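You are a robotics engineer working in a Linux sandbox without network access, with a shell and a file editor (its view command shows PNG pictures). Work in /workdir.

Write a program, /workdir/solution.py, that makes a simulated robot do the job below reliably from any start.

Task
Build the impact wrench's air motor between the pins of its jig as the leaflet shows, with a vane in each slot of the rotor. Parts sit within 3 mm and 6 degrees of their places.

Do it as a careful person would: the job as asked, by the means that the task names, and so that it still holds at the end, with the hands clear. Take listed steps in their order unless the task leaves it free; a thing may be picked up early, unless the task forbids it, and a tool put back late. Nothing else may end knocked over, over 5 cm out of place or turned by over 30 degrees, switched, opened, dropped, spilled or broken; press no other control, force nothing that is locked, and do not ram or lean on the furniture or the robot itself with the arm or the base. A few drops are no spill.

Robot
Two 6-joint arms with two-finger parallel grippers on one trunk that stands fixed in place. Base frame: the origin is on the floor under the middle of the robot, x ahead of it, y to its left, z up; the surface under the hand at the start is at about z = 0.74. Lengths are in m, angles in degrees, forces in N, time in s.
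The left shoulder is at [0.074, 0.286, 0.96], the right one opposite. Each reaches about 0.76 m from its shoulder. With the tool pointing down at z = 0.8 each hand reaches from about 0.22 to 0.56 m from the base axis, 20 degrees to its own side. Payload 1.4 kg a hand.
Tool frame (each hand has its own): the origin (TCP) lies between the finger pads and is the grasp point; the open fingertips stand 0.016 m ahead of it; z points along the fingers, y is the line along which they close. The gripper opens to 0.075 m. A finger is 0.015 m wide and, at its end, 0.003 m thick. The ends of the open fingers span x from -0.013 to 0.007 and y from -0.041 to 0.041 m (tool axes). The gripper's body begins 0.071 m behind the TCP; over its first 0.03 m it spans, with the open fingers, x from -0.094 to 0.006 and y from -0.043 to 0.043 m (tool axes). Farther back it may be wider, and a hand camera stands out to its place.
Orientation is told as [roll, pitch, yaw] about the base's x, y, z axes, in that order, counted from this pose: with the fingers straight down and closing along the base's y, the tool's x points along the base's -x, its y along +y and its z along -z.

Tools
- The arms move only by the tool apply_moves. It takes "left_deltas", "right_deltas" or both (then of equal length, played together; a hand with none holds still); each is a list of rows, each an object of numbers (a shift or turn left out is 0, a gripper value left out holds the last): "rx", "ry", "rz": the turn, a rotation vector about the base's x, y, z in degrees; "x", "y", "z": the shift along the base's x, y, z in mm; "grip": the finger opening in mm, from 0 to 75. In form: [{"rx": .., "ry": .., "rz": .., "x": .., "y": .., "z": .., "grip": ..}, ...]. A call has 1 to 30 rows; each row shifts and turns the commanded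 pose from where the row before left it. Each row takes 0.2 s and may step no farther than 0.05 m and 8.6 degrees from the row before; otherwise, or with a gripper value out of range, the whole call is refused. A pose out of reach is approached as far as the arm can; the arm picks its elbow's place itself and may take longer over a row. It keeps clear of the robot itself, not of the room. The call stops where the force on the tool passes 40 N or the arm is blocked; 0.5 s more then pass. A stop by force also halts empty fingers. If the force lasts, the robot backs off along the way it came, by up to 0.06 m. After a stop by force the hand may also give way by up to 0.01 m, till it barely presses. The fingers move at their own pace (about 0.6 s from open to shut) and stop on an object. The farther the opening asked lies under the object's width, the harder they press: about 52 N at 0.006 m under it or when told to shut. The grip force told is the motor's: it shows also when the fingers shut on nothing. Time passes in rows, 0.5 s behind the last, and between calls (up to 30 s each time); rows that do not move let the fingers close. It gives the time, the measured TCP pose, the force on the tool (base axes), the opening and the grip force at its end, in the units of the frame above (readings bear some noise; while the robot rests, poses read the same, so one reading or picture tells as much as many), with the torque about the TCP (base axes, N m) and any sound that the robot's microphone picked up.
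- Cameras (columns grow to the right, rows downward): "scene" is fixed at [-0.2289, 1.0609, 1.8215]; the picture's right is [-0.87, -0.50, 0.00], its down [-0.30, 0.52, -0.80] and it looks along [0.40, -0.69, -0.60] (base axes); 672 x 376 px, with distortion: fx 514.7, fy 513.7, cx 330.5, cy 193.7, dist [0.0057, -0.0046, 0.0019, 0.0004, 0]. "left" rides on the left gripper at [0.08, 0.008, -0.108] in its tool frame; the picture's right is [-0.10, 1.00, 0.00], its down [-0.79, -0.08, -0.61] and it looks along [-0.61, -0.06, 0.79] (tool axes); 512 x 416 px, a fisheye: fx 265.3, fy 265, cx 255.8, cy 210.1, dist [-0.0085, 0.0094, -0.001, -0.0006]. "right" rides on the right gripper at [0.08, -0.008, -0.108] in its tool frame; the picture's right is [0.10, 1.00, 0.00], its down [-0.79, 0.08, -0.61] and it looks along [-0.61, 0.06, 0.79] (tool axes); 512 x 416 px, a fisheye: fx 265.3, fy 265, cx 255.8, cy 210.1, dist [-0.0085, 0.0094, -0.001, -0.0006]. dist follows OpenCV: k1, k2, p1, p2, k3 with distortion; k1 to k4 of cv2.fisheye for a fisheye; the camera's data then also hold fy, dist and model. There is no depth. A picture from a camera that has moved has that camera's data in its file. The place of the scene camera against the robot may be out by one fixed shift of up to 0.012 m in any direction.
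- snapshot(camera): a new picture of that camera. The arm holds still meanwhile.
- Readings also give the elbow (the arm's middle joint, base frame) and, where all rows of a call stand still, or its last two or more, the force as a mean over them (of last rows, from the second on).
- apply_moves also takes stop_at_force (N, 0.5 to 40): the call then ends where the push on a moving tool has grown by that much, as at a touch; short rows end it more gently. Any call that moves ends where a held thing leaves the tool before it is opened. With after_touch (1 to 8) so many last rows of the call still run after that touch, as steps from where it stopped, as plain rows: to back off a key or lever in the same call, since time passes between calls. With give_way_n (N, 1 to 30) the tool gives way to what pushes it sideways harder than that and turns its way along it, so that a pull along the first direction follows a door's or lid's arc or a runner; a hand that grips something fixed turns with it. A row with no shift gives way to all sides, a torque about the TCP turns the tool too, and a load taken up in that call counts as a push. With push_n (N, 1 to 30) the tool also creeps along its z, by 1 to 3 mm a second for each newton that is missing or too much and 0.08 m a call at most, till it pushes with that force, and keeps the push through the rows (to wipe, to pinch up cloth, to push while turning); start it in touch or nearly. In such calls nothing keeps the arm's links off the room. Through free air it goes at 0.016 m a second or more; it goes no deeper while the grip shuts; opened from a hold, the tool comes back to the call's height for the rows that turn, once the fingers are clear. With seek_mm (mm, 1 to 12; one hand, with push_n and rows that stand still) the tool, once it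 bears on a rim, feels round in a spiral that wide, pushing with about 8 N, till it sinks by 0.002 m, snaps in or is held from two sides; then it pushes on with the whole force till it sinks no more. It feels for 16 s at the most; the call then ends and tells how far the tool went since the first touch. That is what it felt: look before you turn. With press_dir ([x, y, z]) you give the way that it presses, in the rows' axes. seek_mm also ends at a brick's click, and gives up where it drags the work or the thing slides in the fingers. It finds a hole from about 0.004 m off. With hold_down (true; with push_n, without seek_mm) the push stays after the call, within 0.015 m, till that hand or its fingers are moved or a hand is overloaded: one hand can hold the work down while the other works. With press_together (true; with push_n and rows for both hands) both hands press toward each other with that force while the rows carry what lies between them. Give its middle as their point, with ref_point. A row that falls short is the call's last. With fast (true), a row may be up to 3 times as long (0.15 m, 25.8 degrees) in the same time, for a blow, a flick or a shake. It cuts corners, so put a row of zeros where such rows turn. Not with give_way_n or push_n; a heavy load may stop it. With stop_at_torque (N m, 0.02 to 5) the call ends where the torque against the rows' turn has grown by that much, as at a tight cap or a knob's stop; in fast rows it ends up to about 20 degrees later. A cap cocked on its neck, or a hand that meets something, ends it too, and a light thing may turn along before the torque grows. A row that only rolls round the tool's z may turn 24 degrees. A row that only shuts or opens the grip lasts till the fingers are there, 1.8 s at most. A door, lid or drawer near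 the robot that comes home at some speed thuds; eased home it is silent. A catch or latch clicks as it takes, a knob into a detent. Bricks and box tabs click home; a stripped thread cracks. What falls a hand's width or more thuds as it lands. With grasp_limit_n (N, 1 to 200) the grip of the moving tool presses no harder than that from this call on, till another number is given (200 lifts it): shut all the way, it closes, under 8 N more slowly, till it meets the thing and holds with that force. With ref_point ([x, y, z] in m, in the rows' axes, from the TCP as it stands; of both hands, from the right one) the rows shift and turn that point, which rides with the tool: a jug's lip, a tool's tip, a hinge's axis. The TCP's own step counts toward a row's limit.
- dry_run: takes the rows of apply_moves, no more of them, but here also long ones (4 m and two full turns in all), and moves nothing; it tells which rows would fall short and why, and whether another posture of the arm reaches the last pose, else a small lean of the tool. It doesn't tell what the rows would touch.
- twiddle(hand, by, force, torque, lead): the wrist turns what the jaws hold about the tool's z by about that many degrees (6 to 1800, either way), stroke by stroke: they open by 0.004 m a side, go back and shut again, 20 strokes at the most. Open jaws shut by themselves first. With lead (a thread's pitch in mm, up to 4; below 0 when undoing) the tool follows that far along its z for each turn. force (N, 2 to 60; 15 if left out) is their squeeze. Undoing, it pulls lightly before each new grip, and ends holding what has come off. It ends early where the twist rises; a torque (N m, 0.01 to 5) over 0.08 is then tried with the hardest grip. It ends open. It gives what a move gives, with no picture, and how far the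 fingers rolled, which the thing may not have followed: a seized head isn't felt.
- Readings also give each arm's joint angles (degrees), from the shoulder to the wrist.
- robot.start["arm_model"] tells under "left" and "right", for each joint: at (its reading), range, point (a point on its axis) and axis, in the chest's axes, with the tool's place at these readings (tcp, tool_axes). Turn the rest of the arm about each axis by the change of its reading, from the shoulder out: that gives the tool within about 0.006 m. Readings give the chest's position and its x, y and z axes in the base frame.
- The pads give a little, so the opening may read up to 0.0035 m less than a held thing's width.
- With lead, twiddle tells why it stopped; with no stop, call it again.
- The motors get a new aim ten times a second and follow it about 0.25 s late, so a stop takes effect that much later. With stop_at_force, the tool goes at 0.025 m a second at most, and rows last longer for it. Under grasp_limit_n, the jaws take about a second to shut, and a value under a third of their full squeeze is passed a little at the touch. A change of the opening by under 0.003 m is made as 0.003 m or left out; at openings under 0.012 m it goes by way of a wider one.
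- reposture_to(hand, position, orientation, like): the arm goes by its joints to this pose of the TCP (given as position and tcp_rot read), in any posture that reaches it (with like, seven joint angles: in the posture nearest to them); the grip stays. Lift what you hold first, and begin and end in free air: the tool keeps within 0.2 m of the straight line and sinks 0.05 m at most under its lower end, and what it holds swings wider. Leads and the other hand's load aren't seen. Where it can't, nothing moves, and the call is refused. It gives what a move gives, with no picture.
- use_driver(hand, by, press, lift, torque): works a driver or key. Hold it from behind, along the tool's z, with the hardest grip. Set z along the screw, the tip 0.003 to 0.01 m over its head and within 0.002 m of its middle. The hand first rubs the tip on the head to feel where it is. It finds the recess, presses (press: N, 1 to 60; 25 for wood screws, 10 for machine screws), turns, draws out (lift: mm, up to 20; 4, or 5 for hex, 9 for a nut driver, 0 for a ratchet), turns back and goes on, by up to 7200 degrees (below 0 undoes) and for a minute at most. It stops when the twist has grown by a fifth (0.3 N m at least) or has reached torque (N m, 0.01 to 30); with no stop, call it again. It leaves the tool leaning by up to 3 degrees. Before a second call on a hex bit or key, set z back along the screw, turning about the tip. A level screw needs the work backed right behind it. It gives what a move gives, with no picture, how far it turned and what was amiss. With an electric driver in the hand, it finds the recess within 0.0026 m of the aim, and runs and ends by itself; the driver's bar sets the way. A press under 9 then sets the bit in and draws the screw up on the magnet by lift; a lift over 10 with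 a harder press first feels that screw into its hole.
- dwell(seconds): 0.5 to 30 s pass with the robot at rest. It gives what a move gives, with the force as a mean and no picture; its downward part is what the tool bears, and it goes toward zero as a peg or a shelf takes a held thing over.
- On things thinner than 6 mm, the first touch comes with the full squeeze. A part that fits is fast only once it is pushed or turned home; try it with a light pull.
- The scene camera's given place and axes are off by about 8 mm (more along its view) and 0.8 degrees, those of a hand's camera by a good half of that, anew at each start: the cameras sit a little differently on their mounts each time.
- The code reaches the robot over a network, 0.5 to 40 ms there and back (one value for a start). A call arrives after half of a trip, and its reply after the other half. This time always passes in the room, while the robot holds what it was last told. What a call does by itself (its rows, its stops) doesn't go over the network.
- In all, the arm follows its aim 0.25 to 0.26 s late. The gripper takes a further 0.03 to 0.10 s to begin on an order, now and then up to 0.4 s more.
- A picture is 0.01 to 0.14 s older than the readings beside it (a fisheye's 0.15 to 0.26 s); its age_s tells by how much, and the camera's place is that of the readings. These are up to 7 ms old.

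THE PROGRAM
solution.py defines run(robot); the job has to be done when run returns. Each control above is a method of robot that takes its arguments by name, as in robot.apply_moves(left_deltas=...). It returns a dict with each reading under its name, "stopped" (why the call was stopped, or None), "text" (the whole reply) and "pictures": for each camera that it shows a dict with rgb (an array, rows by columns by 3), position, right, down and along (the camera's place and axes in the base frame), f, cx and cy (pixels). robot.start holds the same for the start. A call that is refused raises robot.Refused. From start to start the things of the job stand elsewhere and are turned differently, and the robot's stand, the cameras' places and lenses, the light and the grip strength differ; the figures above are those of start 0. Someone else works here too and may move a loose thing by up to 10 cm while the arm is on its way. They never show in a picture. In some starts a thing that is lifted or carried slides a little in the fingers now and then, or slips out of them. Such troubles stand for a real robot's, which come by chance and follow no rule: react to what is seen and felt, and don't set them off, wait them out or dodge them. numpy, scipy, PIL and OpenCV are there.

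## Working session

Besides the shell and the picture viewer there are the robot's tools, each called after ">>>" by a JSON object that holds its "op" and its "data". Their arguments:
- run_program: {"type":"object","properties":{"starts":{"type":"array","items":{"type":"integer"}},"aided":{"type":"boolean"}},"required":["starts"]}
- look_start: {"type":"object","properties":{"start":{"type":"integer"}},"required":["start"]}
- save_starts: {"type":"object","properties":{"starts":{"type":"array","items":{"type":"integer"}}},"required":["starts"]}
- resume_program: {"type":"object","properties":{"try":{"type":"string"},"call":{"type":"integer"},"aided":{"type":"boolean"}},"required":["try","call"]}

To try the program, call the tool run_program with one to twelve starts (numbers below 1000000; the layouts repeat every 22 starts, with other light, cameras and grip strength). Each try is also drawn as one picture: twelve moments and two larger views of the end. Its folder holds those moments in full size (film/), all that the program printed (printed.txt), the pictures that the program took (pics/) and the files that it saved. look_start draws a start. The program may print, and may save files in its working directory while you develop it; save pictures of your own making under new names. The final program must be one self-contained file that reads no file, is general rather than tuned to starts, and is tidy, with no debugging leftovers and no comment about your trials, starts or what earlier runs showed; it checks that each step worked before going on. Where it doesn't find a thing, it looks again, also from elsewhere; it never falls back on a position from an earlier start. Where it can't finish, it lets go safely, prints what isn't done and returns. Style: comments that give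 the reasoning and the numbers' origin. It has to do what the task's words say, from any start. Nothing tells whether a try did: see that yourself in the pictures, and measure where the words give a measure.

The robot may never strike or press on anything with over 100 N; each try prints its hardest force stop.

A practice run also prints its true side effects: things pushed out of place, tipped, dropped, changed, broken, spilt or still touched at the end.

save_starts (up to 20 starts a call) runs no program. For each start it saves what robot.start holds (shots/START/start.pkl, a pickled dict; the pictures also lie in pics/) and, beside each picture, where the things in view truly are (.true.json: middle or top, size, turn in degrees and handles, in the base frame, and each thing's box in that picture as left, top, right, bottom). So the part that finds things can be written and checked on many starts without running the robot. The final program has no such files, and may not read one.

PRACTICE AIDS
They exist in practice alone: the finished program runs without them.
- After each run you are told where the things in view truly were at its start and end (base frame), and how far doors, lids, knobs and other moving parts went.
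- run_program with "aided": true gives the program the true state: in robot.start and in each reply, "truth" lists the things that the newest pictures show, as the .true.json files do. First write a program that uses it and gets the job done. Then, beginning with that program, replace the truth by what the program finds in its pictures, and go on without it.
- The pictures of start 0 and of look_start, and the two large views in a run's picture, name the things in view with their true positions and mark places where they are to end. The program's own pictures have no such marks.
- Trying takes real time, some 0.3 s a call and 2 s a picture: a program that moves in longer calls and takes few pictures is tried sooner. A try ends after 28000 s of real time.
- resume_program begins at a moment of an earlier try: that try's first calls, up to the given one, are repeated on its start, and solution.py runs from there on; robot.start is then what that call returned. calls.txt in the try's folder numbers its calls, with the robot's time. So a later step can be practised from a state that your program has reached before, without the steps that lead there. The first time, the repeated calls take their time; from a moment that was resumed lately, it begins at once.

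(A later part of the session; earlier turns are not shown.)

View /workdir/tmp/a.png

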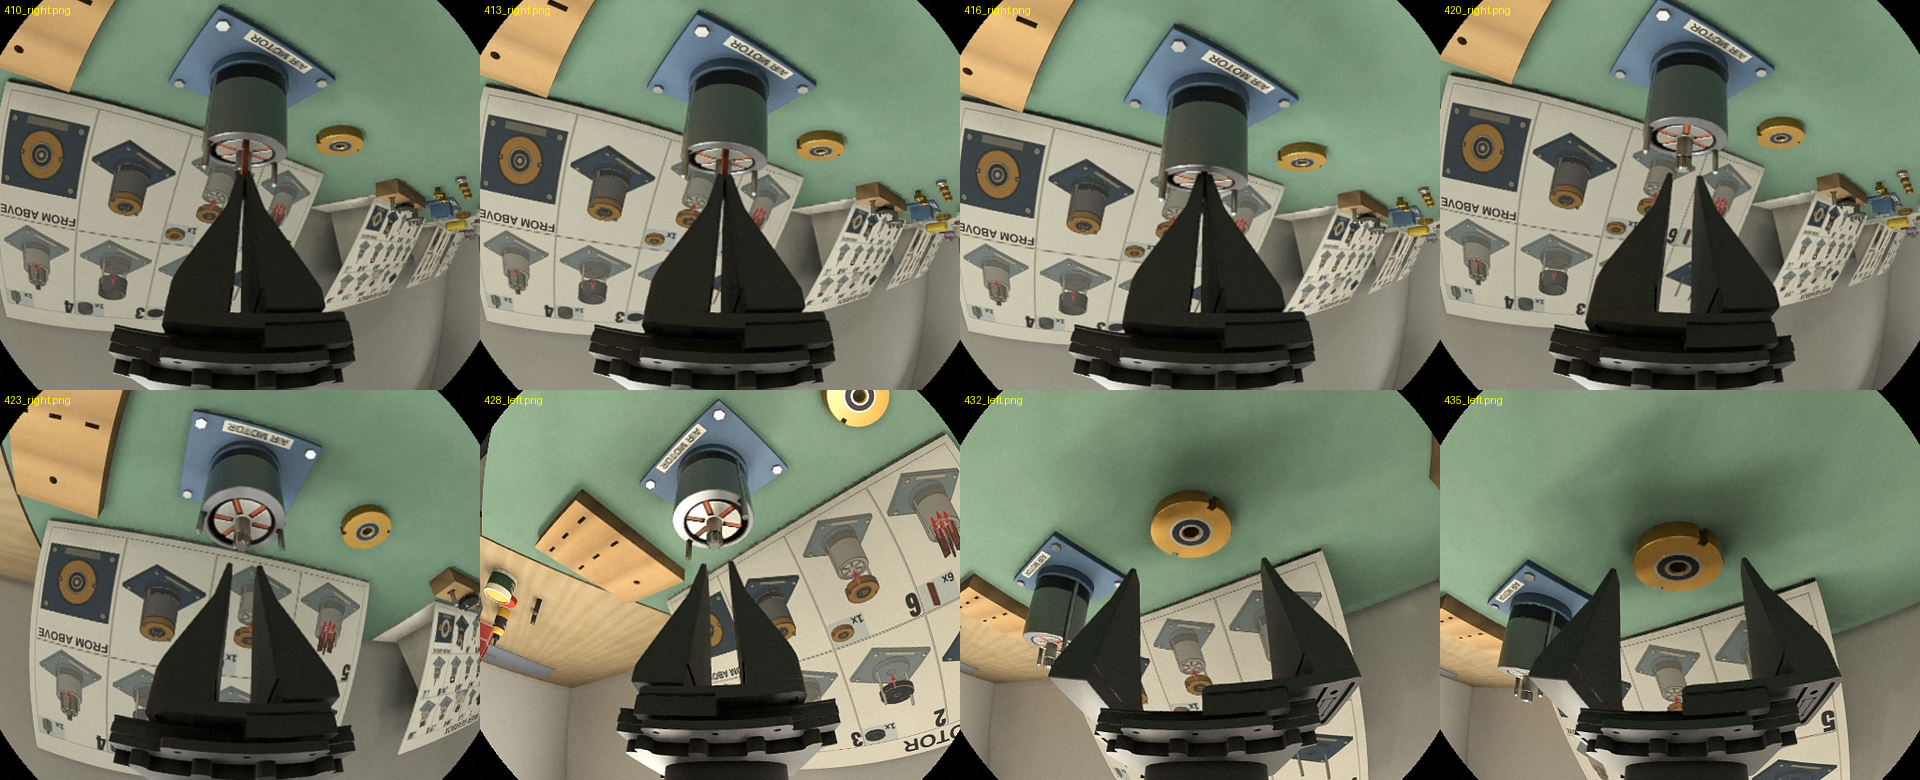

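>>> {"op": "run_program", "data": {"starts": [622,623,624,625,626,627,628,629,630,631,632]}}

```text
start 622: the program ran to its end; ended at 811 s after 578 calls; force stops 0; side effects: none; picture: runs/067_start622/film.png
truly, at the start (base frame, m): black end plate middle [0.419, 0.079, 0.746], turned 63.0 degrees; motor cylinder middle [0.593, 0.223, 0.76], turned 70.0 degrees; slotted rotor middle [0.546, -0.083, 0.783], turned -87.0 degrees; bronze end plate middle [0.497, 0.2, 0.746], turned 15.0 degrees; fibre vane middle [0.433, -0.054, 0.764], turned -87.0 degrees; fibre vane middle [0.478, -0.051, 0.764], turned -87.0 degrees; fibre vane middle [0.435, -0.089, 0.764], turned -87.0 degrees; fibre vane middle [0.48, -0.086, 0.764], turned -87.0 degrees; fibre vane middle [0.437, -0.124, 0.764], turned -87.0 degrees; fibre vane middle [0.482, -0.121, 0.764], turned -87.0 degrees; steel planet gear middle [0.416, 0.456, 0.746], turned -90.0 degrees; chisel grease pot middle [0.396, -0.287, 0.76], turned -90.0 degrees; steel planet gear middle [0.416, 0.404, 0.746], turned -90.0 degrees; steel planet gear middle [0.416, 0.508, 0.746], turned -90.0 degrees; steel planet gear middle [0.416, 0.56, 0.746], turned -90.0 degrees; care kit tray middle [0.231, -0.382, 0.752], turned -90.0 degrees
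truly, at the end (base frame, m): black end plate middle [0.551, 0.055, 0.762], turned 90.0 degrees; motor cylinder middle [0.551, 0.055, 0.788], turned -90.0 degrees; slotted rotor middle [0.551, 0.056, 0.793], turned 30.0 degrees; bronze end plate middle [0.551, 0.056, 0.814], turned -90.0 degrees; care kit tray middle [0.231, -0.382, 0.752], turned -90.0 degrees; small oil bottle middle [0.396, -0.457, 0.783], turned -90.0 degrees; red pot lid middle [0.398, -0.377, 0.745], turned 90.0 degrees; chisel grease pot middle [0.396, -0.287, 0.76], turned -90.0 degrees; steel planet gear middle [0.416, 0.404, 0.746], turned -90.0 degrees; steel planet gear middle [0.416, 0.456, 0.746], turned -90.0 degrees; spare motor brush middle [0.471, -0.387, 0.754], turned -90.0 degrees; spare motor brush middle [0.471, -0.327, 0.754], turned -90.0 degrees; small ball bearing middle [0.471, 0.455, 0.744], turned -90.0 degrees; knurled nut middle [0.526, 0.49, 0.749], turned 90.0 degrees; knurled nut middle [0.526, 0.55, 0.749], turned 90.0 degrees; motor pinion middle [0.596, 0.398, 0.772], turned -90.0 degrees
the air motor is built

start 623: the program ran to its end; ended at 889 s after 615 calls; force stops 0; side effects: none; picture: runs/067_start623/film.png
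truly, at the start (base frame, m): black end plate middle [0.434, 0.062, 0.746], turned 62.0 degrees; motor cylinder middle [0.385, -0.106, 0.76], turned 159.0 degrees; slotted rotor middle [0.642, -0.142, 0.767], turned -37.0 degrees; bronze end plate middle [0.592, 0.179, 0.746], turned 27.0 degrees; fibre vane middle [0.453, -0.105, 0.764], turned -90.0 degrees; fibre vane middle [0.498, -0.105, 0.764], turned -90.0 degrees; fibre vane middle [0.453, -0.14, 0.764], turned -90.0 degrees; fibre vane middle [0.498, -0.14, 0.764], turned -90.0 degrees; fibre vane middle [0.453, -0.175, 0.764], turned -90.0 degrees; fibre vane middle [0.498, -0.175, 0.764], turned -90.0 degrees; chisel grease pot middle [0.396, -0.337, 0.76], turned -90.0 degrees; care kit tray middle [0.231, -0.432, 0.752], turned -90.0 degrees; spare motor brush middle [0.471, -0.377, 0.754], turned -90.0 degrees; vane rack middle [0.516, -0.14, 0.749], turned -90.0 degrees; red pot lid middle [0.398, -0.428, 0.745], turned 90.0 degrees; spare motor brush middle [0.471, -0.437, 0.754], turned -90.0 degrees
truly, at the end (base frame, m): black end plate middle [0.551, 0.005, 0.762], turned 90.0 degrees; motor cylinder middle [0.551, 0.005, 0.788], turned -90.0 degrees; slotted rotor middle [0.551, 0.005, 0.793], turned -90.0 degrees; bronze end plate middle [0.551, 0.005, 0.814], turned -90.0 degrees; care kit tray middle [0.231, -0.432, 0.752], turned -90.0 degrees; chisel grease pot middle [0.396, -0.337, 0.76], turned -90.0 degrees; small oil bottle middle [0.396, -0.507, 0.783], turned -90.0 degrees; red pot lid middle [0.398, -0.428, 0.745], turned 90.0 degrees; steel planet gear middle [0.416, 0.406, 0.746], turned -90.0 degrees; steel planet gear middle [0.416, 0.458, 0.746], turned -90.0 degrees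; steel planet gear middle [0.416, 0.354, 0.746], turned -90.0 degrees; steel planet gear middle [0.416, 0.51, 0.746], turned -90.0 degrees; spare motor brush middle [0.471, -0.377, 0.754], turned -90.0 degrees; spare motor brush middle [0.471, -0.437, 0.754], turned -90.0 degrees; small ball bearing middle [0.471, 0.405, 0.744], turned -90.0 degrees; bronze planet gear middle [0.471, 0.453, 0.745], turned -90.0 degrees
the air motor is built

start 624: the program ran to its end; ended at 647 s after 463 calls; force stops 0; side effects: none; picture: runs/067_start624/film.png
truly, at the start (base frame, m): black end plate middle [0.489, 0.315, 0.746], turned 33.0 degrees; motor cylinder middle [0.365, 0.066, 0.76], turned 154.0 degrees; slotted rotor middle [0.457, -0.091, 0.783], turned -90.0 degrees; bronze end plate middle [0.485, 0.202, 0.746], turned -103.0 degrees; fibre vane middle [0.345, -0.056, 0.764], turned -90.0 degrees; fibre vane middle [0.39, -0.056, 0.764], turned -90.0 degrees; fibre vane middle [0.346, -0.091, 0.764], turned -90.0 degrees; fibre vane middle [0.391, -0.091, 0.764], turned -90.0 degrees; fibre vane middle [0.346, -0.126, 0.764], turned -90.0 degrees; fibre vane middle [0.391, -0.126, 0.764], turned -90.0 degrees; chisel grease pot middle [0.346, -0.287, 0.76], turned -90.0 degrees; vane rack middle [0.409, -0.091, 0.749], turned -90.0 degrees; spare motor brush middle [0.421, -0.327, 0.754], turned -90.0 degrees; care kit tray middle [0.181, -0.382, 0.752], turned -90.0 degrees; red pot lid middle [0.348, -0.377, 0.745], turned 90.0 degrees; steel planet gear middle [0.366, 0.404, 0.746], turned -90.0 degrees
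truly, at the end (base frame, m): black end plate middle [0.501, 0.055, 0.762], turned -90.0 degrees; motor cylinder middle [0.501, 0.055, 0.788], turned -90.0 degrees; slotted rotor middle [0.501, 0.056, 0.793], turned -31.0 degrees; bronze end plate middle [0.501, 0.055, 0.814], turned 90.0 degrees; small oil bottle middle [0.346, -0.457, 0.783], turned -90.0 degrees; red pot lid middle [0.348, -0.377, 0.745], turned 90.0 degrees; care kit tray middle [0.181, -0.382, 0.752], turned -90.0 degrees; steel planet gear middle [0.366, 0.404, 0.746], turned -90.0 degrees; chisel grease pot middle [0.346, -0.287, 0.76], turned -90.0 degrees; steel planet gear middle [0.366, 0.456, 0.746], turned -90.0 degrees; spare motor brush middle [0.421, -0.387, 0.754], turned -90.0 degrees; steel planet gear middle [0.366, 0.508, 0.746], turned -90.0 degrees; spare motor brush middle [0.421, -0.327, 0.754], turned -90.0 degrees; small ball bearing middle [0.421, 0.455, 0.744], turned -90.0 degrees; steel planet gear middle [0.366, 0.56, 0.746], turned -90.0 degrees; bronze planet gear middle [0.421, 0.503, 0.745], turned -90.0 degrees
the air motor is built

start 625: the program ran to its end; ended at 739 s after 493 calls; force stops 0; side effects: none; picture: runs/067_start625/film.png
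truly, at the start (base frame, m): black end plate middle [0.387, 0.239, 0.746], turned -80.0 degrees; motor cylinder middle [0.516, 0.16, 0.76], turned 86.0 degrees; slotted rotor middle [0.565, -0.124, 0.776], turned 24.0 degrees; bronze end plate middle [0.35, -0.019, 0.746], turned -115.0 degrees; fibre vane middle [0.363, -0.13, 0.764], turned -92.0 degrees; fibre vane middle [0.408, -0.131, 0.764], turned -92.0 degrees; fibre vane middle [0.362, -0.165, 0.764], turned -92.0 degrees; fibre vane middle [0.407, -0.166, 0.764], turned -92.0 degrees; fibre vane middle [0.361, -0.2, 0.764], turned -92.0 degrees; fibre vane middle [0.406, -0.201, 0.764], turned -92.0 degrees; vane rack middle [0.425, -0.167, 0.749], turned -92.0 degrees; chisel grease pot middle [0.346, -0.337, 0.76], turned -90.0 degrees; spare motor brush middle [0.421, -0.377, 0.754], turned -90.0 degrees; care kit tray middle [0.181, -0.432, 0.752], turned -90.0 degrees; red pot lid middle [0.348, -0.427, 0.745], turned 90.0 degrees; steel planet gear middle [0.366, 0.354, 0.746], turned -90.0 degrees
truly, at the end (base frame, m): black end plate middle [0.501, 0.005, 0.762], turned -90.0 degrees; motor cylinder middle [0.501, 0.006, 0.788], turned -89.0 degrees; slotted rotor middle [0.501, 0.005, 0.793], turned 29.0 degrees; bronze end plate middle [0.501, 0.005, 0.814], turned -90.0 degrees; chisel grease pot middle [0.346, -0.337, 0.76], turned -90.0 degrees; care kit tray middle [0.181, -0.432, 0.752], turned -90.0 degrees; small oil bottle middle [0.346, -0.507, 0.783], turned -90.0 degrees; red pot lid middle [0.348, -0.427, 0.745], turned 90.0 degrees; steel planet gear middle [0.366, 0.406, 0.746], turned -90.0 degrees; steel planet gear middle [0.366, 0.354, 0.746], turned -90.0 degrees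; steel planet gear middle [0.366, 0.458, 0.746], turned -90.0 degrees; steel planet gear middle [0.366, 0.51, 0.746], turned -90.0 degrees; spare motor brush middle [0.421, -0.377, 0.754], turned -90.0 degrees; spare motor brush middle [0.421, -0.437, 0.754], turned -90.0 degrees; small ball bearing middle [0.421, 0.405, 0.744], turned -90.0 degrees; bronze planet gear middle [0.421, 0.453, 0.745], turned -90.0 degrees
the cylinder has slipped from the fingers; looking again
the air motor is built

start 626: the program ran to its end; ended at 807 s after 539 calls; force stops 0; side effects: none; picture: runs/067_start626/film.png
truly, at the start (base frame, m): black end plate middle [0.452, 0.106, 0.746], turned -25.0 degrees; motor cylinder middle [0.428, 0.211, 0.76], turned 117.0 degrees; slotted rotor middle [0.524, -0.21, 0.783], turned -100.0 degrees; bronze end plate middle [0.542, 0.159, 0.746], turned -121.0 degrees; fibre vane middle [0.42, -0.157, 0.764], turned -100.0 degrees; fibre vane middle [0.465, -0.164, 0.764], turned -100.0 degrees; fibre vane middle [0.414, -0.191, 0.764], turned -100.0 degrees; fibre vane middle [0.459, -0.199, 0.764], turned -100.0 degrees; fibre vane middle [0.409, -0.226, 0.764], turned -100.0 degrees; fibre vane middle [0.453, -0.233, 0.764], turned -100.0 degrees; chisel grease pot middle [0.346, -0.387, 0.76], turned -90.0 degrees; vane rack middle [0.477, -0.202, 0.749], turned -100.0 degrees; spare motor brush middle [0.421, -0.427, 0.754], turned -90.0 degrees; care kit tray middle [0.181, -0.482, 0.752], turned -90.0 degrees; red pot lid middle [0.348, -0.478, 0.745], turned 90.0 degrees; spare motor brush middle [0.421, -0.487, 0.754], turned -90.0 degrees
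truly, at the end (base frame, m): black end plate middle [0.501, -0.045, 0.762], turned -90.0 degrees; motor cylinder middle [0.501, -0.045, 0.788], turned -90.0 degrees; slotted rotor middle [0.501, -0.045, 0.793], turned -90.0 degrees; bronze end plate middle [0.501, -0.045, 0.814], turned -90.0 degrees; chisel grease pot middle [0.346, -0.387, 0.76], turned -90.0 degrees; care kit tray middle [0.181, -0.482, 0.752], turned -90.0 degrees; red pot lid middle [0.348, -0.478, 0.745], turned 90.0 degrees; small oil bottle middle [0.346, -0.557, 0.783], turned -90.0 degrees; spare motor brush middle [0.421, -0.427, 0.754], turned -90.0 degrees; spare motor brush middle [0.421, -0.487, 0.754], turned -90.0 degrees; black planet carrier middle [0.546, 0.362, 0.773], turned -90.0 degrees; shaft rack middle [0.546, 0.37, 0.753], turned -90.0 degrees; vane rack middle [0.475, -0.201, 0.749], turned -100.0 degrees; motor pinion middle [0.546, 0.298, 0.772], turned -90.0 degrees
the black end plate is not where it was; looking again
the air motor is built

start 627: the program ran to its end; ended at 680 s after 471 calls; force stops 0; side effects: none; picture: runs/067_start627/film.png
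truly, at the start (base frame, m): black end plate middle [0.454, 0.152, 0.746], turned 142.0 degrees; motor cylinder middle [0.369, 0.045, 0.76], turned -17.0 degrees; slotted rotor middle [0.519, -0.123, 0.783], turned -90.0 degrees; bronze end plate middle [0.54, 0.167, 0.746], turned -84.0 degrees; fibre vane middle [0.408, -0.089, 0.764], turned -90.0 degrees; fibre vane middle [0.453, -0.089, 0.764], turned -90.0 degrees; fibre vane middle [0.408, -0.124, 0.764], turned -90.0 degrees; fibre vane middle [0.453, -0.124, 0.764], turned -90.0 degrees; fibre vane middle [0.408, -0.159, 0.764], turned -90.0 degrees; fibre vane middle [0.453, -0.159, 0.764], turned -90.0 degrees; chisel grease pot middle [0.346, -0.337, 0.76], turned -90.0 degrees; vane rack middle [0.471, -0.123, 0.749], turned -90.0 degrees; spare motor brush middle [0.421, -0.377, 0.754], turned -90.0 degrees; red pot lid middle [0.348, -0.428, 0.745], turned 90.0 degrees; spare motor brush middle [0.421, -0.437, 0.754], turned -90.0 degrees; care kit tray middle [0.181, -0.432, 0.752], turned -90.0 degrees
truly, at the end (base frame, m): black end plate middle [0.501, 0.005, 0.762], turned 89.0 degrees; motor cylinder middle [0.501, 0.005, 0.788], turned -90.0 degrees; slotted rotor middle [0.501, 0.005, 0.793], turned -90.0 degrees; bronze end plate middle [0.501, 0.005, 0.814], turned -90.0 degrees; care kit tray middle [0.181, -0.432, 0.752], turned -90.0 degrees; chisel grease pot middle [0.346, -0.337, 0.76], turned -90.0 degrees; small oil bottle middle [0.346, -0.507, 0.783], turned -90.0 degrees; red pot lid middle [0.348, -0.428, 0.745], turned 90.0 degrees; steel planet gear middle [0.366, 0.406, 0.746], turned -90.0 degrees; steel planet gear middle [0.366, 0.354, 0.746], turned -90.0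 degrees; spare motor brush middle [0.421, -0.377, 0.754], turned -90.0 degrees; spare motor brush middle [0.421, -0.437, 0.754], turned -90.0 degrees; small ball bearing middle [0.421, 0.405, 0.744], turned -90.0 degrees; bronze planet gear middle [0.421, 0.453, 0.745], turned -90.0 degrees; knurled nut middle [0.476, 0.44, 0.749], turned 90.0 degrees; knurled nut middle [0.476, 0.5, 0.749], turned 90.0 degrees
the air motor is built

start 628: the program ran to its end; ended at 675 s after 465 calls; force stops 0; side effects: none; picture: runs/067_start628/film.png
truly, at the start (base frame, m): black end plate middle [0.405, 0.151, 0.746], turned 41.0 degrees; motor cylinder middle [0.413, 0.292, 0.76], turned -39.0 degrees; slotted rotor middle [0.475, -0.12, 0.783], turned -95.0 degrees; bronze end plate middle [0.518, 0.222, 0.746], turned -81.0 degrees; fibre vane middle [0.367, -0.075, 0.764], turned -95.0 degrees; fibre vane middle [0.412, -0.079, 0.764], turned -95.0 degrees; fibre vane middle [0.364, -0.11, 0.764], turned -95.0 degrees; fibre vane middle [0.409, -0.114, 0.764], turned -95.0 degrees; fibre vane middle [0.361, -0.145, 0.764], turned -95.0 degrees; fibre vane middle [0.406, -0.149, 0.764], turned -95.0 degrees; chisel grease pot middle [0.346, -0.337, 0.76], turned -90.0 degrees; vane rack middle [0.427, -0.116, 0.749], turned -95.0 degrees; spare motor brush middle [0.421, -0.377, 0.754], turned -90.0 degrees; care kit tray middle [0.181, -0.432, 0.752], turned -90.0 degrees; red pot lid middle [0.348, -0.428, 0.745], turned 90.0 degrees; steel planet gear middle [0.366, 0.354, 0.746], turned -90.0 degrees
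truly, at the end (base frame, m): black end plate middle [0.501, 0.005, 0.762], turned 90.0 degrees; motor cylinder middle [0.501, 0.005, 0.788], turned -90.0 degrees; slotted rotor middle [0.501, 0.005, 0.793], turned 31.0 degrees; bronze end plate middle [0.501, 0.005, 0.814], turned -90.0 degrees; chisel grease pot middle [0.346, -0.337, 0.76], turned -90.0 degrees; care kit tray middle [0.181, -0.432, 0.752], turned -90.0 degrees; red pot lid middle [0.348, -0.428, 0.745], turned 90.0 degrees; small oil bottle middle [0.346, -0.507, 0.783], turned -90.0 degrees; steel planet gear middle [0.366, 0.354, 0.746], turned -90.0 degrees; spare motor brush middle [0.421, -0.377, 0.754], turned -90.0 degrees; spare motor brush middle [0.421, -0.437, 0.754], turned -90.0 degrees; black planet carrier middle [0.546, 0.412, 0.773], turned -90.0 degrees; motor pinion middle [0.546, 0.348, 0.772], turned -90.0 degrees; shaft rack middle [0.546, 0.42, 0.753], turned -90.0 degrees; vane rack middle [0.426, -0.117, 0.749], turned -96.0 degrees
the air motor is built

start 629: the program ran to its end; ended at 943 s after 645 calls; force stops 0; side effects: none; picture: runs/067_start629/film.png
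truly, at the start (base frame, m): black end plate middle [0.51, 0.163, 0.746], turned 101.0 degrees; motor cylinder middle [0.52, 0.072, 0.76], turned -102.0 degrees; slotted rotor middle [0.62, -0.204, 0.783], turned -83.0 degrees; bronze end plate middle [0.651, 0.165, 0.746], turned -69.0 degrees; fibre vane middle [0.506, -0.182, 0.764], turned -83.0 degrees; fibre vane middle [0.551, -0.176, 0.764], turned -83.0 degrees; fibre vane middle [0.51, -0.216, 0.764], turned -83.0 degrees; fibre vane middle [0.555, -0.211, 0.764], turned -83.0 degrees; fibre vane middle [0.514, -0.251, 0.764], turned -83.0 degrees; fibre vane middle [0.559, -0.246, 0.764], turned -83.0 degrees; chisel grease pot middle [0.446, -0.387, 0.76], turned -90.0 degrees; steel planet gear middle [0.466, 0.408, 0.746], turned -90.0 degrees; steel planet gear middle [0.466, 0.46, 0.746], turned -90.0 degrees; steel planet gear middle [0.466, 0.356, 0.746], turned -90.0 degrees; care kit tray middle [0.281, -0.482, 0.752], turned -90.0 degrees; steel planet gear middle [0.466, 0.304, 0.746], turned -90.0 degrees
truly, at the end (base frame, m): black end plate middle [0.601, -0.045, 0.762], turned 90.0 degrees; motor cylinder middle [0.601, -0.045, 0.788], turned -90.0 degrees; slotted rotor middle [0.601, -0.045, 0.793], turned -150.0 degrees; bronze end plate middle [0.601, -0.045, 0.814], turned -90.0 degrees; care kit tray middle [0.281, -0.482, 0.752], turned -90.0 degrees; chisel grease pot middle [0.446, -0.387, 0.76], turned -90.0 degrees; red pot lid middle [0.448, -0.478, 0.745], turned 90.0 degrees; steel planet gear middle [0.466, 0.408, 0.746], turned -90.0 degrees; steel planet gear middle [0.466, 0.356, 0.746], turned -90.0 degrees; steel planet gear middle [0.466, 0.46, 0.746], turned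 -90.0 degrees; small oil bottle middle [0.446, -0.557, 0.783], turned -90.0 degrees; steel planet gear middle [0.466, 0.304, 0.746], turned -90.0 degrees; spare motor brush middle [0.521, -0.427, 0.754], turned -90.0 degrees; bronze planet gear middle [0.521, 0.403, 0.745], turned -90.0 degrees; spare motor brush middle [0.521, -0.487, 0.754], turned -90.0 degrees; small ball bearing middle [0.521, 0.355, 0.744], turned -90.0 degrees
the black end plate is not where it was; looking again
the air motor is built

start 630: the program ran to its end; ended at 939 s after 645 calls; force stops 0; side effects: none; picture: runs/067_start630/film.png
truly, at the start (base frame, m): black end plate middle [0.432, 0.063, 0.746], turned -136.0 degrees; motor cylinder middle [0.44, 0.189, 0.76], turned 153.0 degrees; slotted rotor middle [0.622, -0.148, 0.758], turned 87.0 degrees; bronze end plate middle [0.595, 0.113, 0.746], turned -62.0 degrees; fibre vane middle [0.418, -0.088, 0.764], turned -92.0 degrees; fibre vane middle [0.463, -0.09, 0.764], turned -92.0 degrees; fibre vane middle [0.417, -0.123, 0.764], turned -92.0 degrees; fibre vane middle [0.462, -0.125, 0.764], turned -92.0 degrees; fibre vane middle [0.415, -0.158, 0.764], turned -92.0 degrees; fibre vane middle [0.46, -0.16, 0.764], turned -92.0 degrees; chisel grease pot middle [0.396, -0.337, 0.76], turned -90.0 degrees; care kit tray middle [0.231, -0.432, 0.752], turned -90.0 degrees; vane rack middle [0.48, -0.126, 0.749], turned -92.0 degrees; spare motor brush middle [0.471, -0.377, 0.754], turned -90.0 degrees; red pot lid middle [0.398, -0.428, 0.745], turned 90.0 degrees; spare motor brush middle [0.471, -0.437, 0.754], turned -90.0 degrees
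truly, at the end (base frame, m): black end plate middle [0.551, 0.005, 0.762], turned -90.0 degrees; motor cylinder middle [0.551, 0.005, 0.788], turned -90.0 degrees; slotted rotor middle [0.551, 0.005, 0.793], turned -32.0 degrees; bronze end plate middle [0.551, 0.005, 0.814], turned -90.0 degrees; care kit tray middle [0.231, -0.432, 0.752], turned -90.0 degrees; chisel grease pot middle [0.396, -0.337, 0.76], turned -90.0 degrees; small oil bottle middle [0.396, -0.507, 0.783], turned -90.0 degrees; red pot lid middle [0.398, -0.428, 0.745], turned 90.0 degrees; spare motor brush middle [0.471, -0.377, 0.754], turned -90.0 degrees; spare motor brush middle [0.471, -0.437, 0.754], turned -90.0 degrees; motor pinion middle [0.596, 0.348, 0.772], turned -90.0 degrees; shaft rack middle [0.596, 0.42, 0.753], turned -90.0 degrees; vane rack middle [0.479, -0.126, 0.749], turned -92.0 degrees
the air motor is built

start 631: the program ran to its end; ended at 1618 s after 799 calls; force stops 0; side effects: none; picture: runs/067_start631/film.png
truly, at the start (base frame, m): black end plate middle [0.414, 0.136, 0.746], turned -109.0 degrees; motor cylinder middle [0.537, 0.15, 0.76], turned 120.0 degrees; slotted rotor middle [0.508, -0.125, 0.783], turned -79.0 degrees; bronze end plate middle [0.401, 0.016, 0.746], turned 14.0 degrees; fibre vane middle [0.392, -0.112, 0.764], turned -79.0 degrees; fibre vane middle [0.436, -0.103, 0.764], turned -79.0 degrees; fibre vane middle [0.399, -0.146, 0.764], turned -79.0 degrees; fibre vane middle [0.443, -0.137, 0.764], turned -79.0 degrees; fibre vane middle [0.406, -0.181, 0.764], turned -79.0 degrees; fibre vane middle [0.45, -0.172, 0.764], turned -79.0 degrees; chisel grease pot middle [0.346, -0.337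, 0.76], turned -90.0 degrees; vane rack middle [0.461, -0.134, 0.749], turned -79.0 degrees; spare motor brush middle [0.421, -0.377, 0.754], turned -90.0 degrees; care kit tray middle [0.181, -0.432, 0.752], turned -90.0 degrees; red pot lid middle [0.348, -0.427, 0.745], turned 90.0 degrees; steel planet gear middle [0.366, 0.354, 0.746], turned -90.0 degrees
truly, at the end (base frame, m): black end plate middle [0.501, 0.005, 0.762], turned -90.0 degrees; motor cylinder middle [0.501, 0.005, 0.788], turned -91.0 degrees; slotted rotor middle [0.501, 0.005, 0.793], turned -29.0 degrees; bronze end plate middle [0.501, 0.005, 0.814], turned -90.0 degrees; chisel grease pot middle [0.346, -0.337, 0.76], turned -90.0 degrees; care kit tray middle [0.181, -0.432, 0.752], turned -90.0 degrees; small oil bottle middle [0.346, -0.507, 0.783], turned -90.0 degrees; red pot lid middle [0.348, -0.427, 0.745], turned 90.0 degrees; spare motor brush middle [0.421, -0.377, 0.754], turned -90.0 degrees; spare motor brush middle [0.421, -0.437, 0.754], turned -90.0 degrees; motor pinion middle [0.546, 0.348, 0.772], turned -90.0 degrees; shaft rack middle [0.546, 0.42, 0.753], turned -90.0 degrees; vane rack middle [0.46, -0.134, 0.749], turned -79.0 degrees
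the black end plate has slipped from the fingers; looking again
the black end plate is not to be found; looking again
the black end plate is not to be found; looking again
the cylinder has slipped from the fingers; looking again
the air motor is built

start 632: the program ran to its end; ended at 599 s after 431 calls; force stops 0; side effects: none; picture: runs/067_start632/film.png
truly, at the start (base frame, m): black end plate middle [0.372, 0.136, 0.746], turned 120.0 degrees; motor cylinder middle [0.47, 0.339, 0.76], turned 137.0 degrees; slotted rotor middle [0.46, -0.115, 0.783], turned -95.0 degrees; bronze end plate middle [0.47, 0.222, 0.746], turned -31.0 degrees; fibre vane middle [0.353, -0.071, 0.764], turned -95.0 degrees; fibre vane middle [0.397, -0.075, 0.764], turned -95.0 degrees; fibre vane middle [0.35, -0.106, 0.764], turned -95.0 degrees; fibre vane middle [0.395, -0.11, 0.764], turned -95.0 degrees; fibre vane middle [0.347, -0.141, 0.764], turned -95.0 degrees; fibre vane middle [0.392, -0.144, 0.764], turned -95.0 degrees; vane rack middle [0.413, -0.111, 0.749], turned -95.0 degrees; chisel grease pot middle [0.346, -0.287, 0.76], turned -90.0 degrees; spare motor brush middle [0.421, -0.327, 0.754], turned -90.0 degrees; care kit tray middle [0.181, -0.382, 0.752], turned -90.0 degrees; red pot lid middle [0.348, -0.377, 0.745], turned 90.0 degrees; spare motor brush middle [0.421, -0.387, 0.754], turned -90.0 degrees
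truly, at the end (base frame, m): black end plate middle [0.501, 0.055, 0.762], turned 90.0 degrees; motor cylinder middle [0.501, 0.055, 0.788], turned -90.0 degrees; slotted rotor middle [0.501, 0.055, 0.793], turned -90.0 degrees; bronze end plate middle [0.501, 0.055, 0.814], turned -91.0 degrees; small oil bottle middle [0.346, -0.457, 0.783], turned -90.0 degrees; red pot lid middle [0.348, -0.377, 0.745], turned 90.0 degrees; care kit tray middle [0.181, -0.382, 0.752], turned -90.0 degrees; steel planet gear middle [0.366, 0.404, 0.746], turned -90.0 degrees; steel planet gear middle [0.366, 0.456, 0.746], turned -90.0 degrees; chisel grease pot middle [0.346, -0.287, 0.76], turned -90.0 degrees; steel planet gear middle [0.366, 0.508, 0.746], turned -90.0 degrees; spare motor brush middle [0.421, -0.387, 0.754], turned -90.0 degrees; spare motor brush middle [0.421, -0.327, 0.754], turned -90.0 degrees; small ball bearing middle [0.421, 0.455, 0.744], turned -90.0 degrees; steel planet gear middle [0.366, 0.56, 0.746], turned -90.0 degrees; bronze planet gear middle [0.421, 0.503, 0.745], turned -90.0 degrees
the air motor is built
```

```bash
cd /workdir && cmp solution.py tmp/solution_final_066.py && echo same && wc -l solution.py && cat tmp/vs.py && timeout 100 python tmp/vs.py 067 && ls -la tmp/a.png
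```

```text
same
2284 solution.py
import sys,glob,os,json,numpy as np,cv2
from PIL import Image, ImageDraw
JIG={0:(.501,.005),1:(.551,.055),2:(.501,.055),3:(.501,.005),4:(.501,.005),5:(.451,.005),6:(.551,.055),7:(.551,.005),8:(.501,.055),9:(.501,.005),10:(.501,-.045),11:(.501,.005),12:(.501,.005),13:(.601,-.045),14:(.551,.005),15:(.501,.005),16:(.501,.055),17:(.501,.055),18:(.501,.005),19:(.501,.005),20:(.551,.055),21:(.551,.055)}
tiles=[]
for d in sorted(glob.glob(f'/workdir/runs/{sys.argv[1]}_*')):
    s=int(d.split('start')[1]); P=np.r_[JIG[s%22],.808]
    fs=sorted(glob.glob(d+'/pics/*[tl].png'),key=lambda f:int(os.path.basename(f).split('_')[0]))[-24:]
    c=[]
    for f in fs:
        j=json.load(open(f[:-3]+'json')); q=np.array([j['right'],j['down'],j['along']])@(P-j['position'])
        dist=np.linalg.norm(q); r=np.hypot(*q[:2]); u=np.array([j['cx'],j['cy']])+j['f']*np.arctan2(r,q[2])*q[:2]/r
        steep=(j['position'][2]-P[2])/dist
        if dist>.22 or steep<.45: continue
        im=Image.open(f).convert('RGB'); h=j['f']*.042/dist
        t=im.crop((int(u[0]-h),int(u[1]-h),int(u[0]+h),int(u[1]+h))).resize((300,300),Image.LANCZOS)
        a=np.asarray(t).astype(float)+6; red=(a[...,0]/a[...,1]>1.55)&(a[...,0]>50)&(a[...,1]/a[...,2]<1.6)
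        n,_,st,_=cv2.connectedComponentsWithStats(np.uint8(red)); c.append((min((st[1:,4]>25).sum(),6),int(os.path.basename(f).split('_')[0]),t))
    c.sort(key=lambda x:x[:2])
    for k,n,t in c[-2:]:
        ImageDraw.Draw(t).text((4,4),f'{s} pic {n}',fill='yellow'); tiles.append(t)
S=Image.new('RGB',(6*300,-(-len(tiles)//6)*300))
for i,t in enumerate(tiles): S.paste(t,(i%6*300,i//6*300))
S.save('/workdir/tmp/a.png')
-rw-r--r-- 1 agent agent 2158578 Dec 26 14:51 tmp/a.png
```

View /workdir/tmp/a.png

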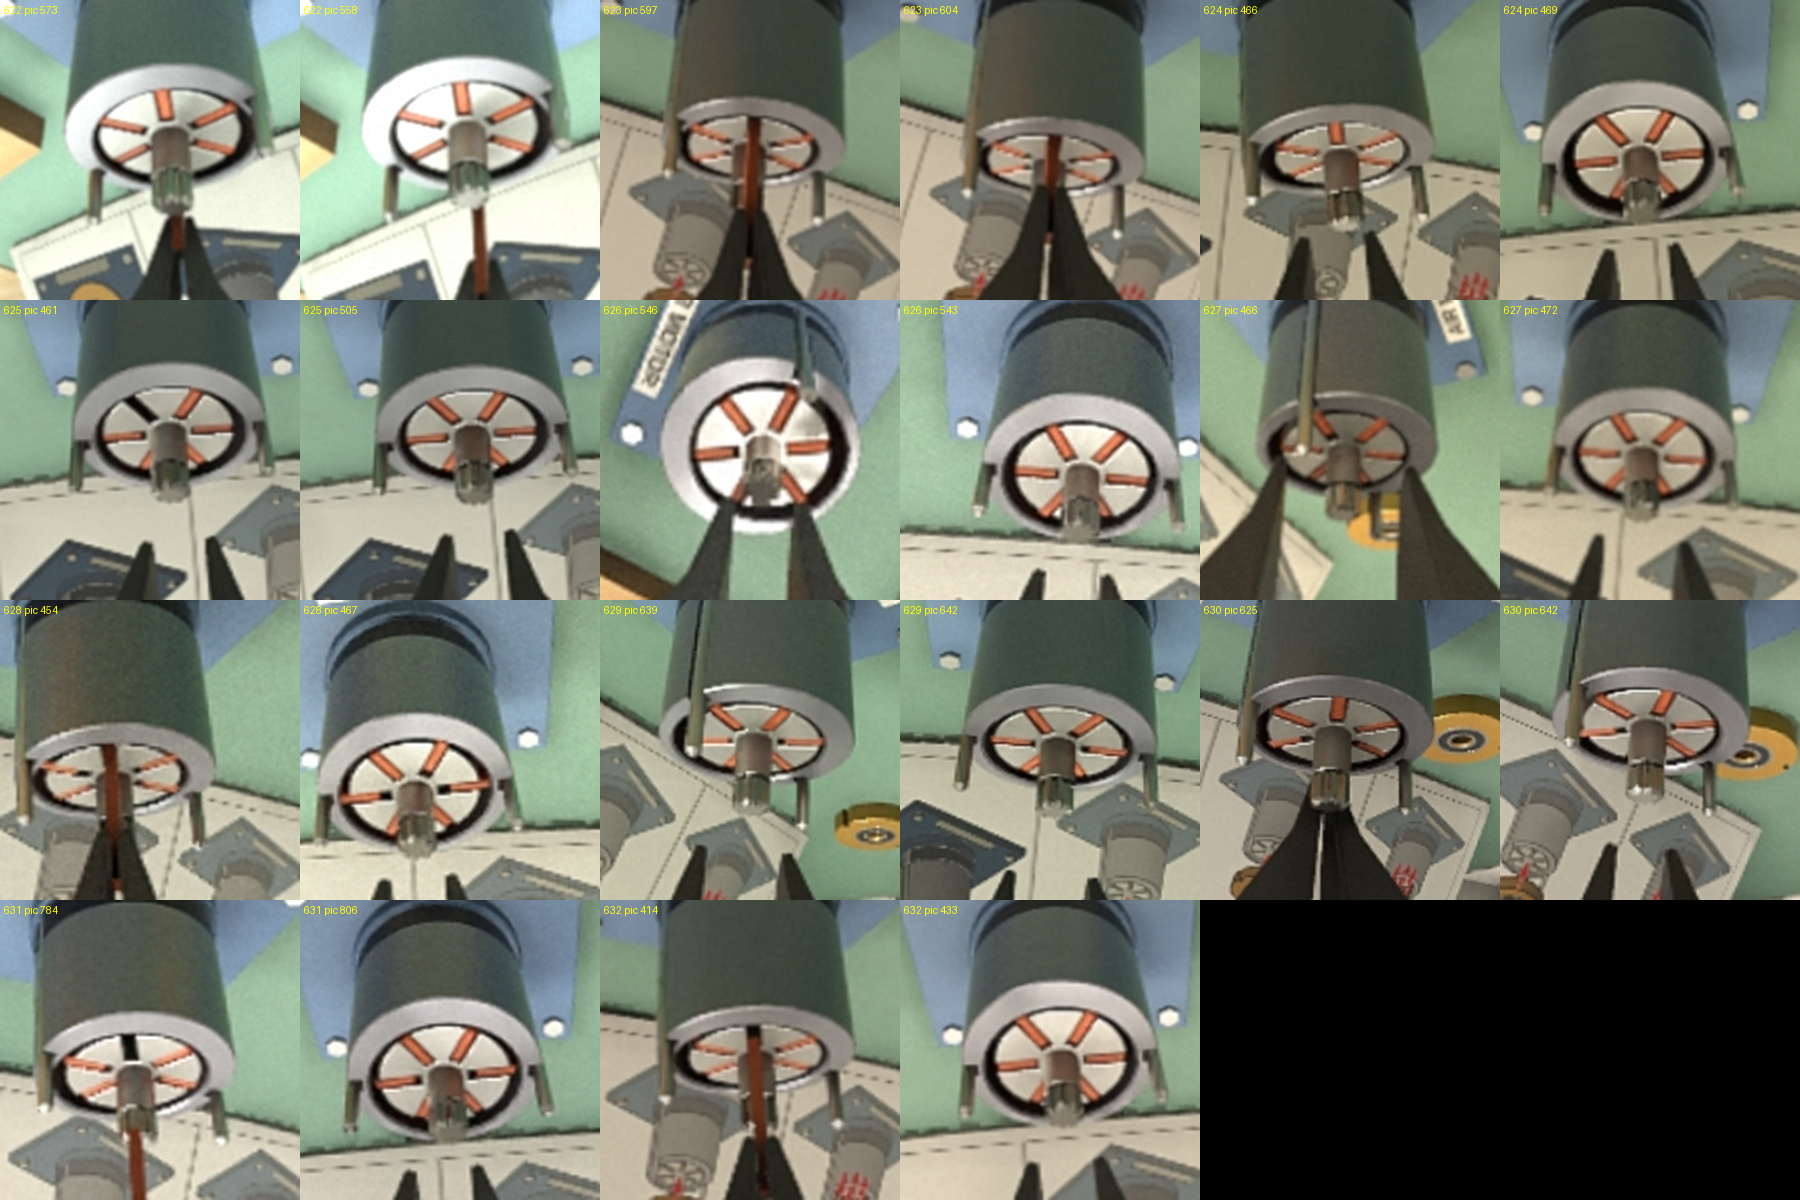

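```bash
cd /workdir && ls -d runs/066_* runs/067_* && cat tmp/sheet.py && for d in runs/067_*; do echo "== $d"; tail -n 12 $d/printed.txt | cut -c1-200; done
```

```text
runs/066_start611
runs/066_start612
runs/066_start613
runs/066_start614
runs/066_start615
runs/066_start616
runs/066_start617
runs/066_start618
runs/066_start619
runs/066_start620
runs/066_start621
runs/067_start622
runs/067_start623
runs/067_start624
runs/067_start625
runs/067_start626
runs/067_start627
runs/067_start628
runs/067_start629
runs/067_start630
runs/067_start631
runs/067_start632
import sys,glob,os
from PIL import Image, ImageDraw
d,a,b,cols,w=sys.argv[1],int(sys.argv[2]),int(sys.argv[3]),int(sys.argv[4]),int(sys.argv[5])
fs=[f for f in sorted(glob.glob(f'/workdir/runs/{d}/pics/*.png'),key=lambda f:int(os.path.basename(f).split('_')[0])) if a<=int(os.path.basename(f).split('_')[0])<=b]
h=w*416//512
S=Image.new('RGB',(cols*w,-(-len(fs)//cols)*h))
for i,f in enumerate(fs):
    im=Image.open(f).convert('RGB').resize((w,h),Image.LANCZOS); ImageDraw.Draw(im).text((4,4),os.path.basename(f),fill='yellow'); S.paste(im,(i%cols*w,i//cols*h))
S.save('/workdir/tmp/a.png'); print(len(fs))
== runs/067_start622
the air motor is built
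== runs/067_start623
the air motor is built
== runs/067_start624
the air motor is built
== runs/067_start625
the cylinder has slipped from the fingers; looking again
the air motor is built
== runs/067_start626
the black end plate is not where it was; looking again
the air motor is built
== runs/067_start627
the air motor is built
== runs/067_start628
the air motor is built
== runs/067_start629
the black end plate is not where it was; looking again
the air motor is built
== runs/067_start630
the air motor is built
== runs/067_start631
the black end plate has slipped from the fingers; looking again
the black end plate is not to be found; looking again
the black end plate is not to be found; looking again
the cylinder has slipped from the fingers; looking again
the air motor is built
== runs/067_start632
the air motor is built
```

```bash
cd /workdir && python tmp/sheet.py 067_start622 573 640 5 380 && cp tmp/a.png tmp/chk622.png && python tmp/sheet.py 067_start623 604 670 5 380 && cp tmp/a.png tmp/chk623.png && python tmp/sheet.py 067_start630 625 690 5 380 && cp tmp/a.png tmp/chk630.png
```

```text
16
17
18
```

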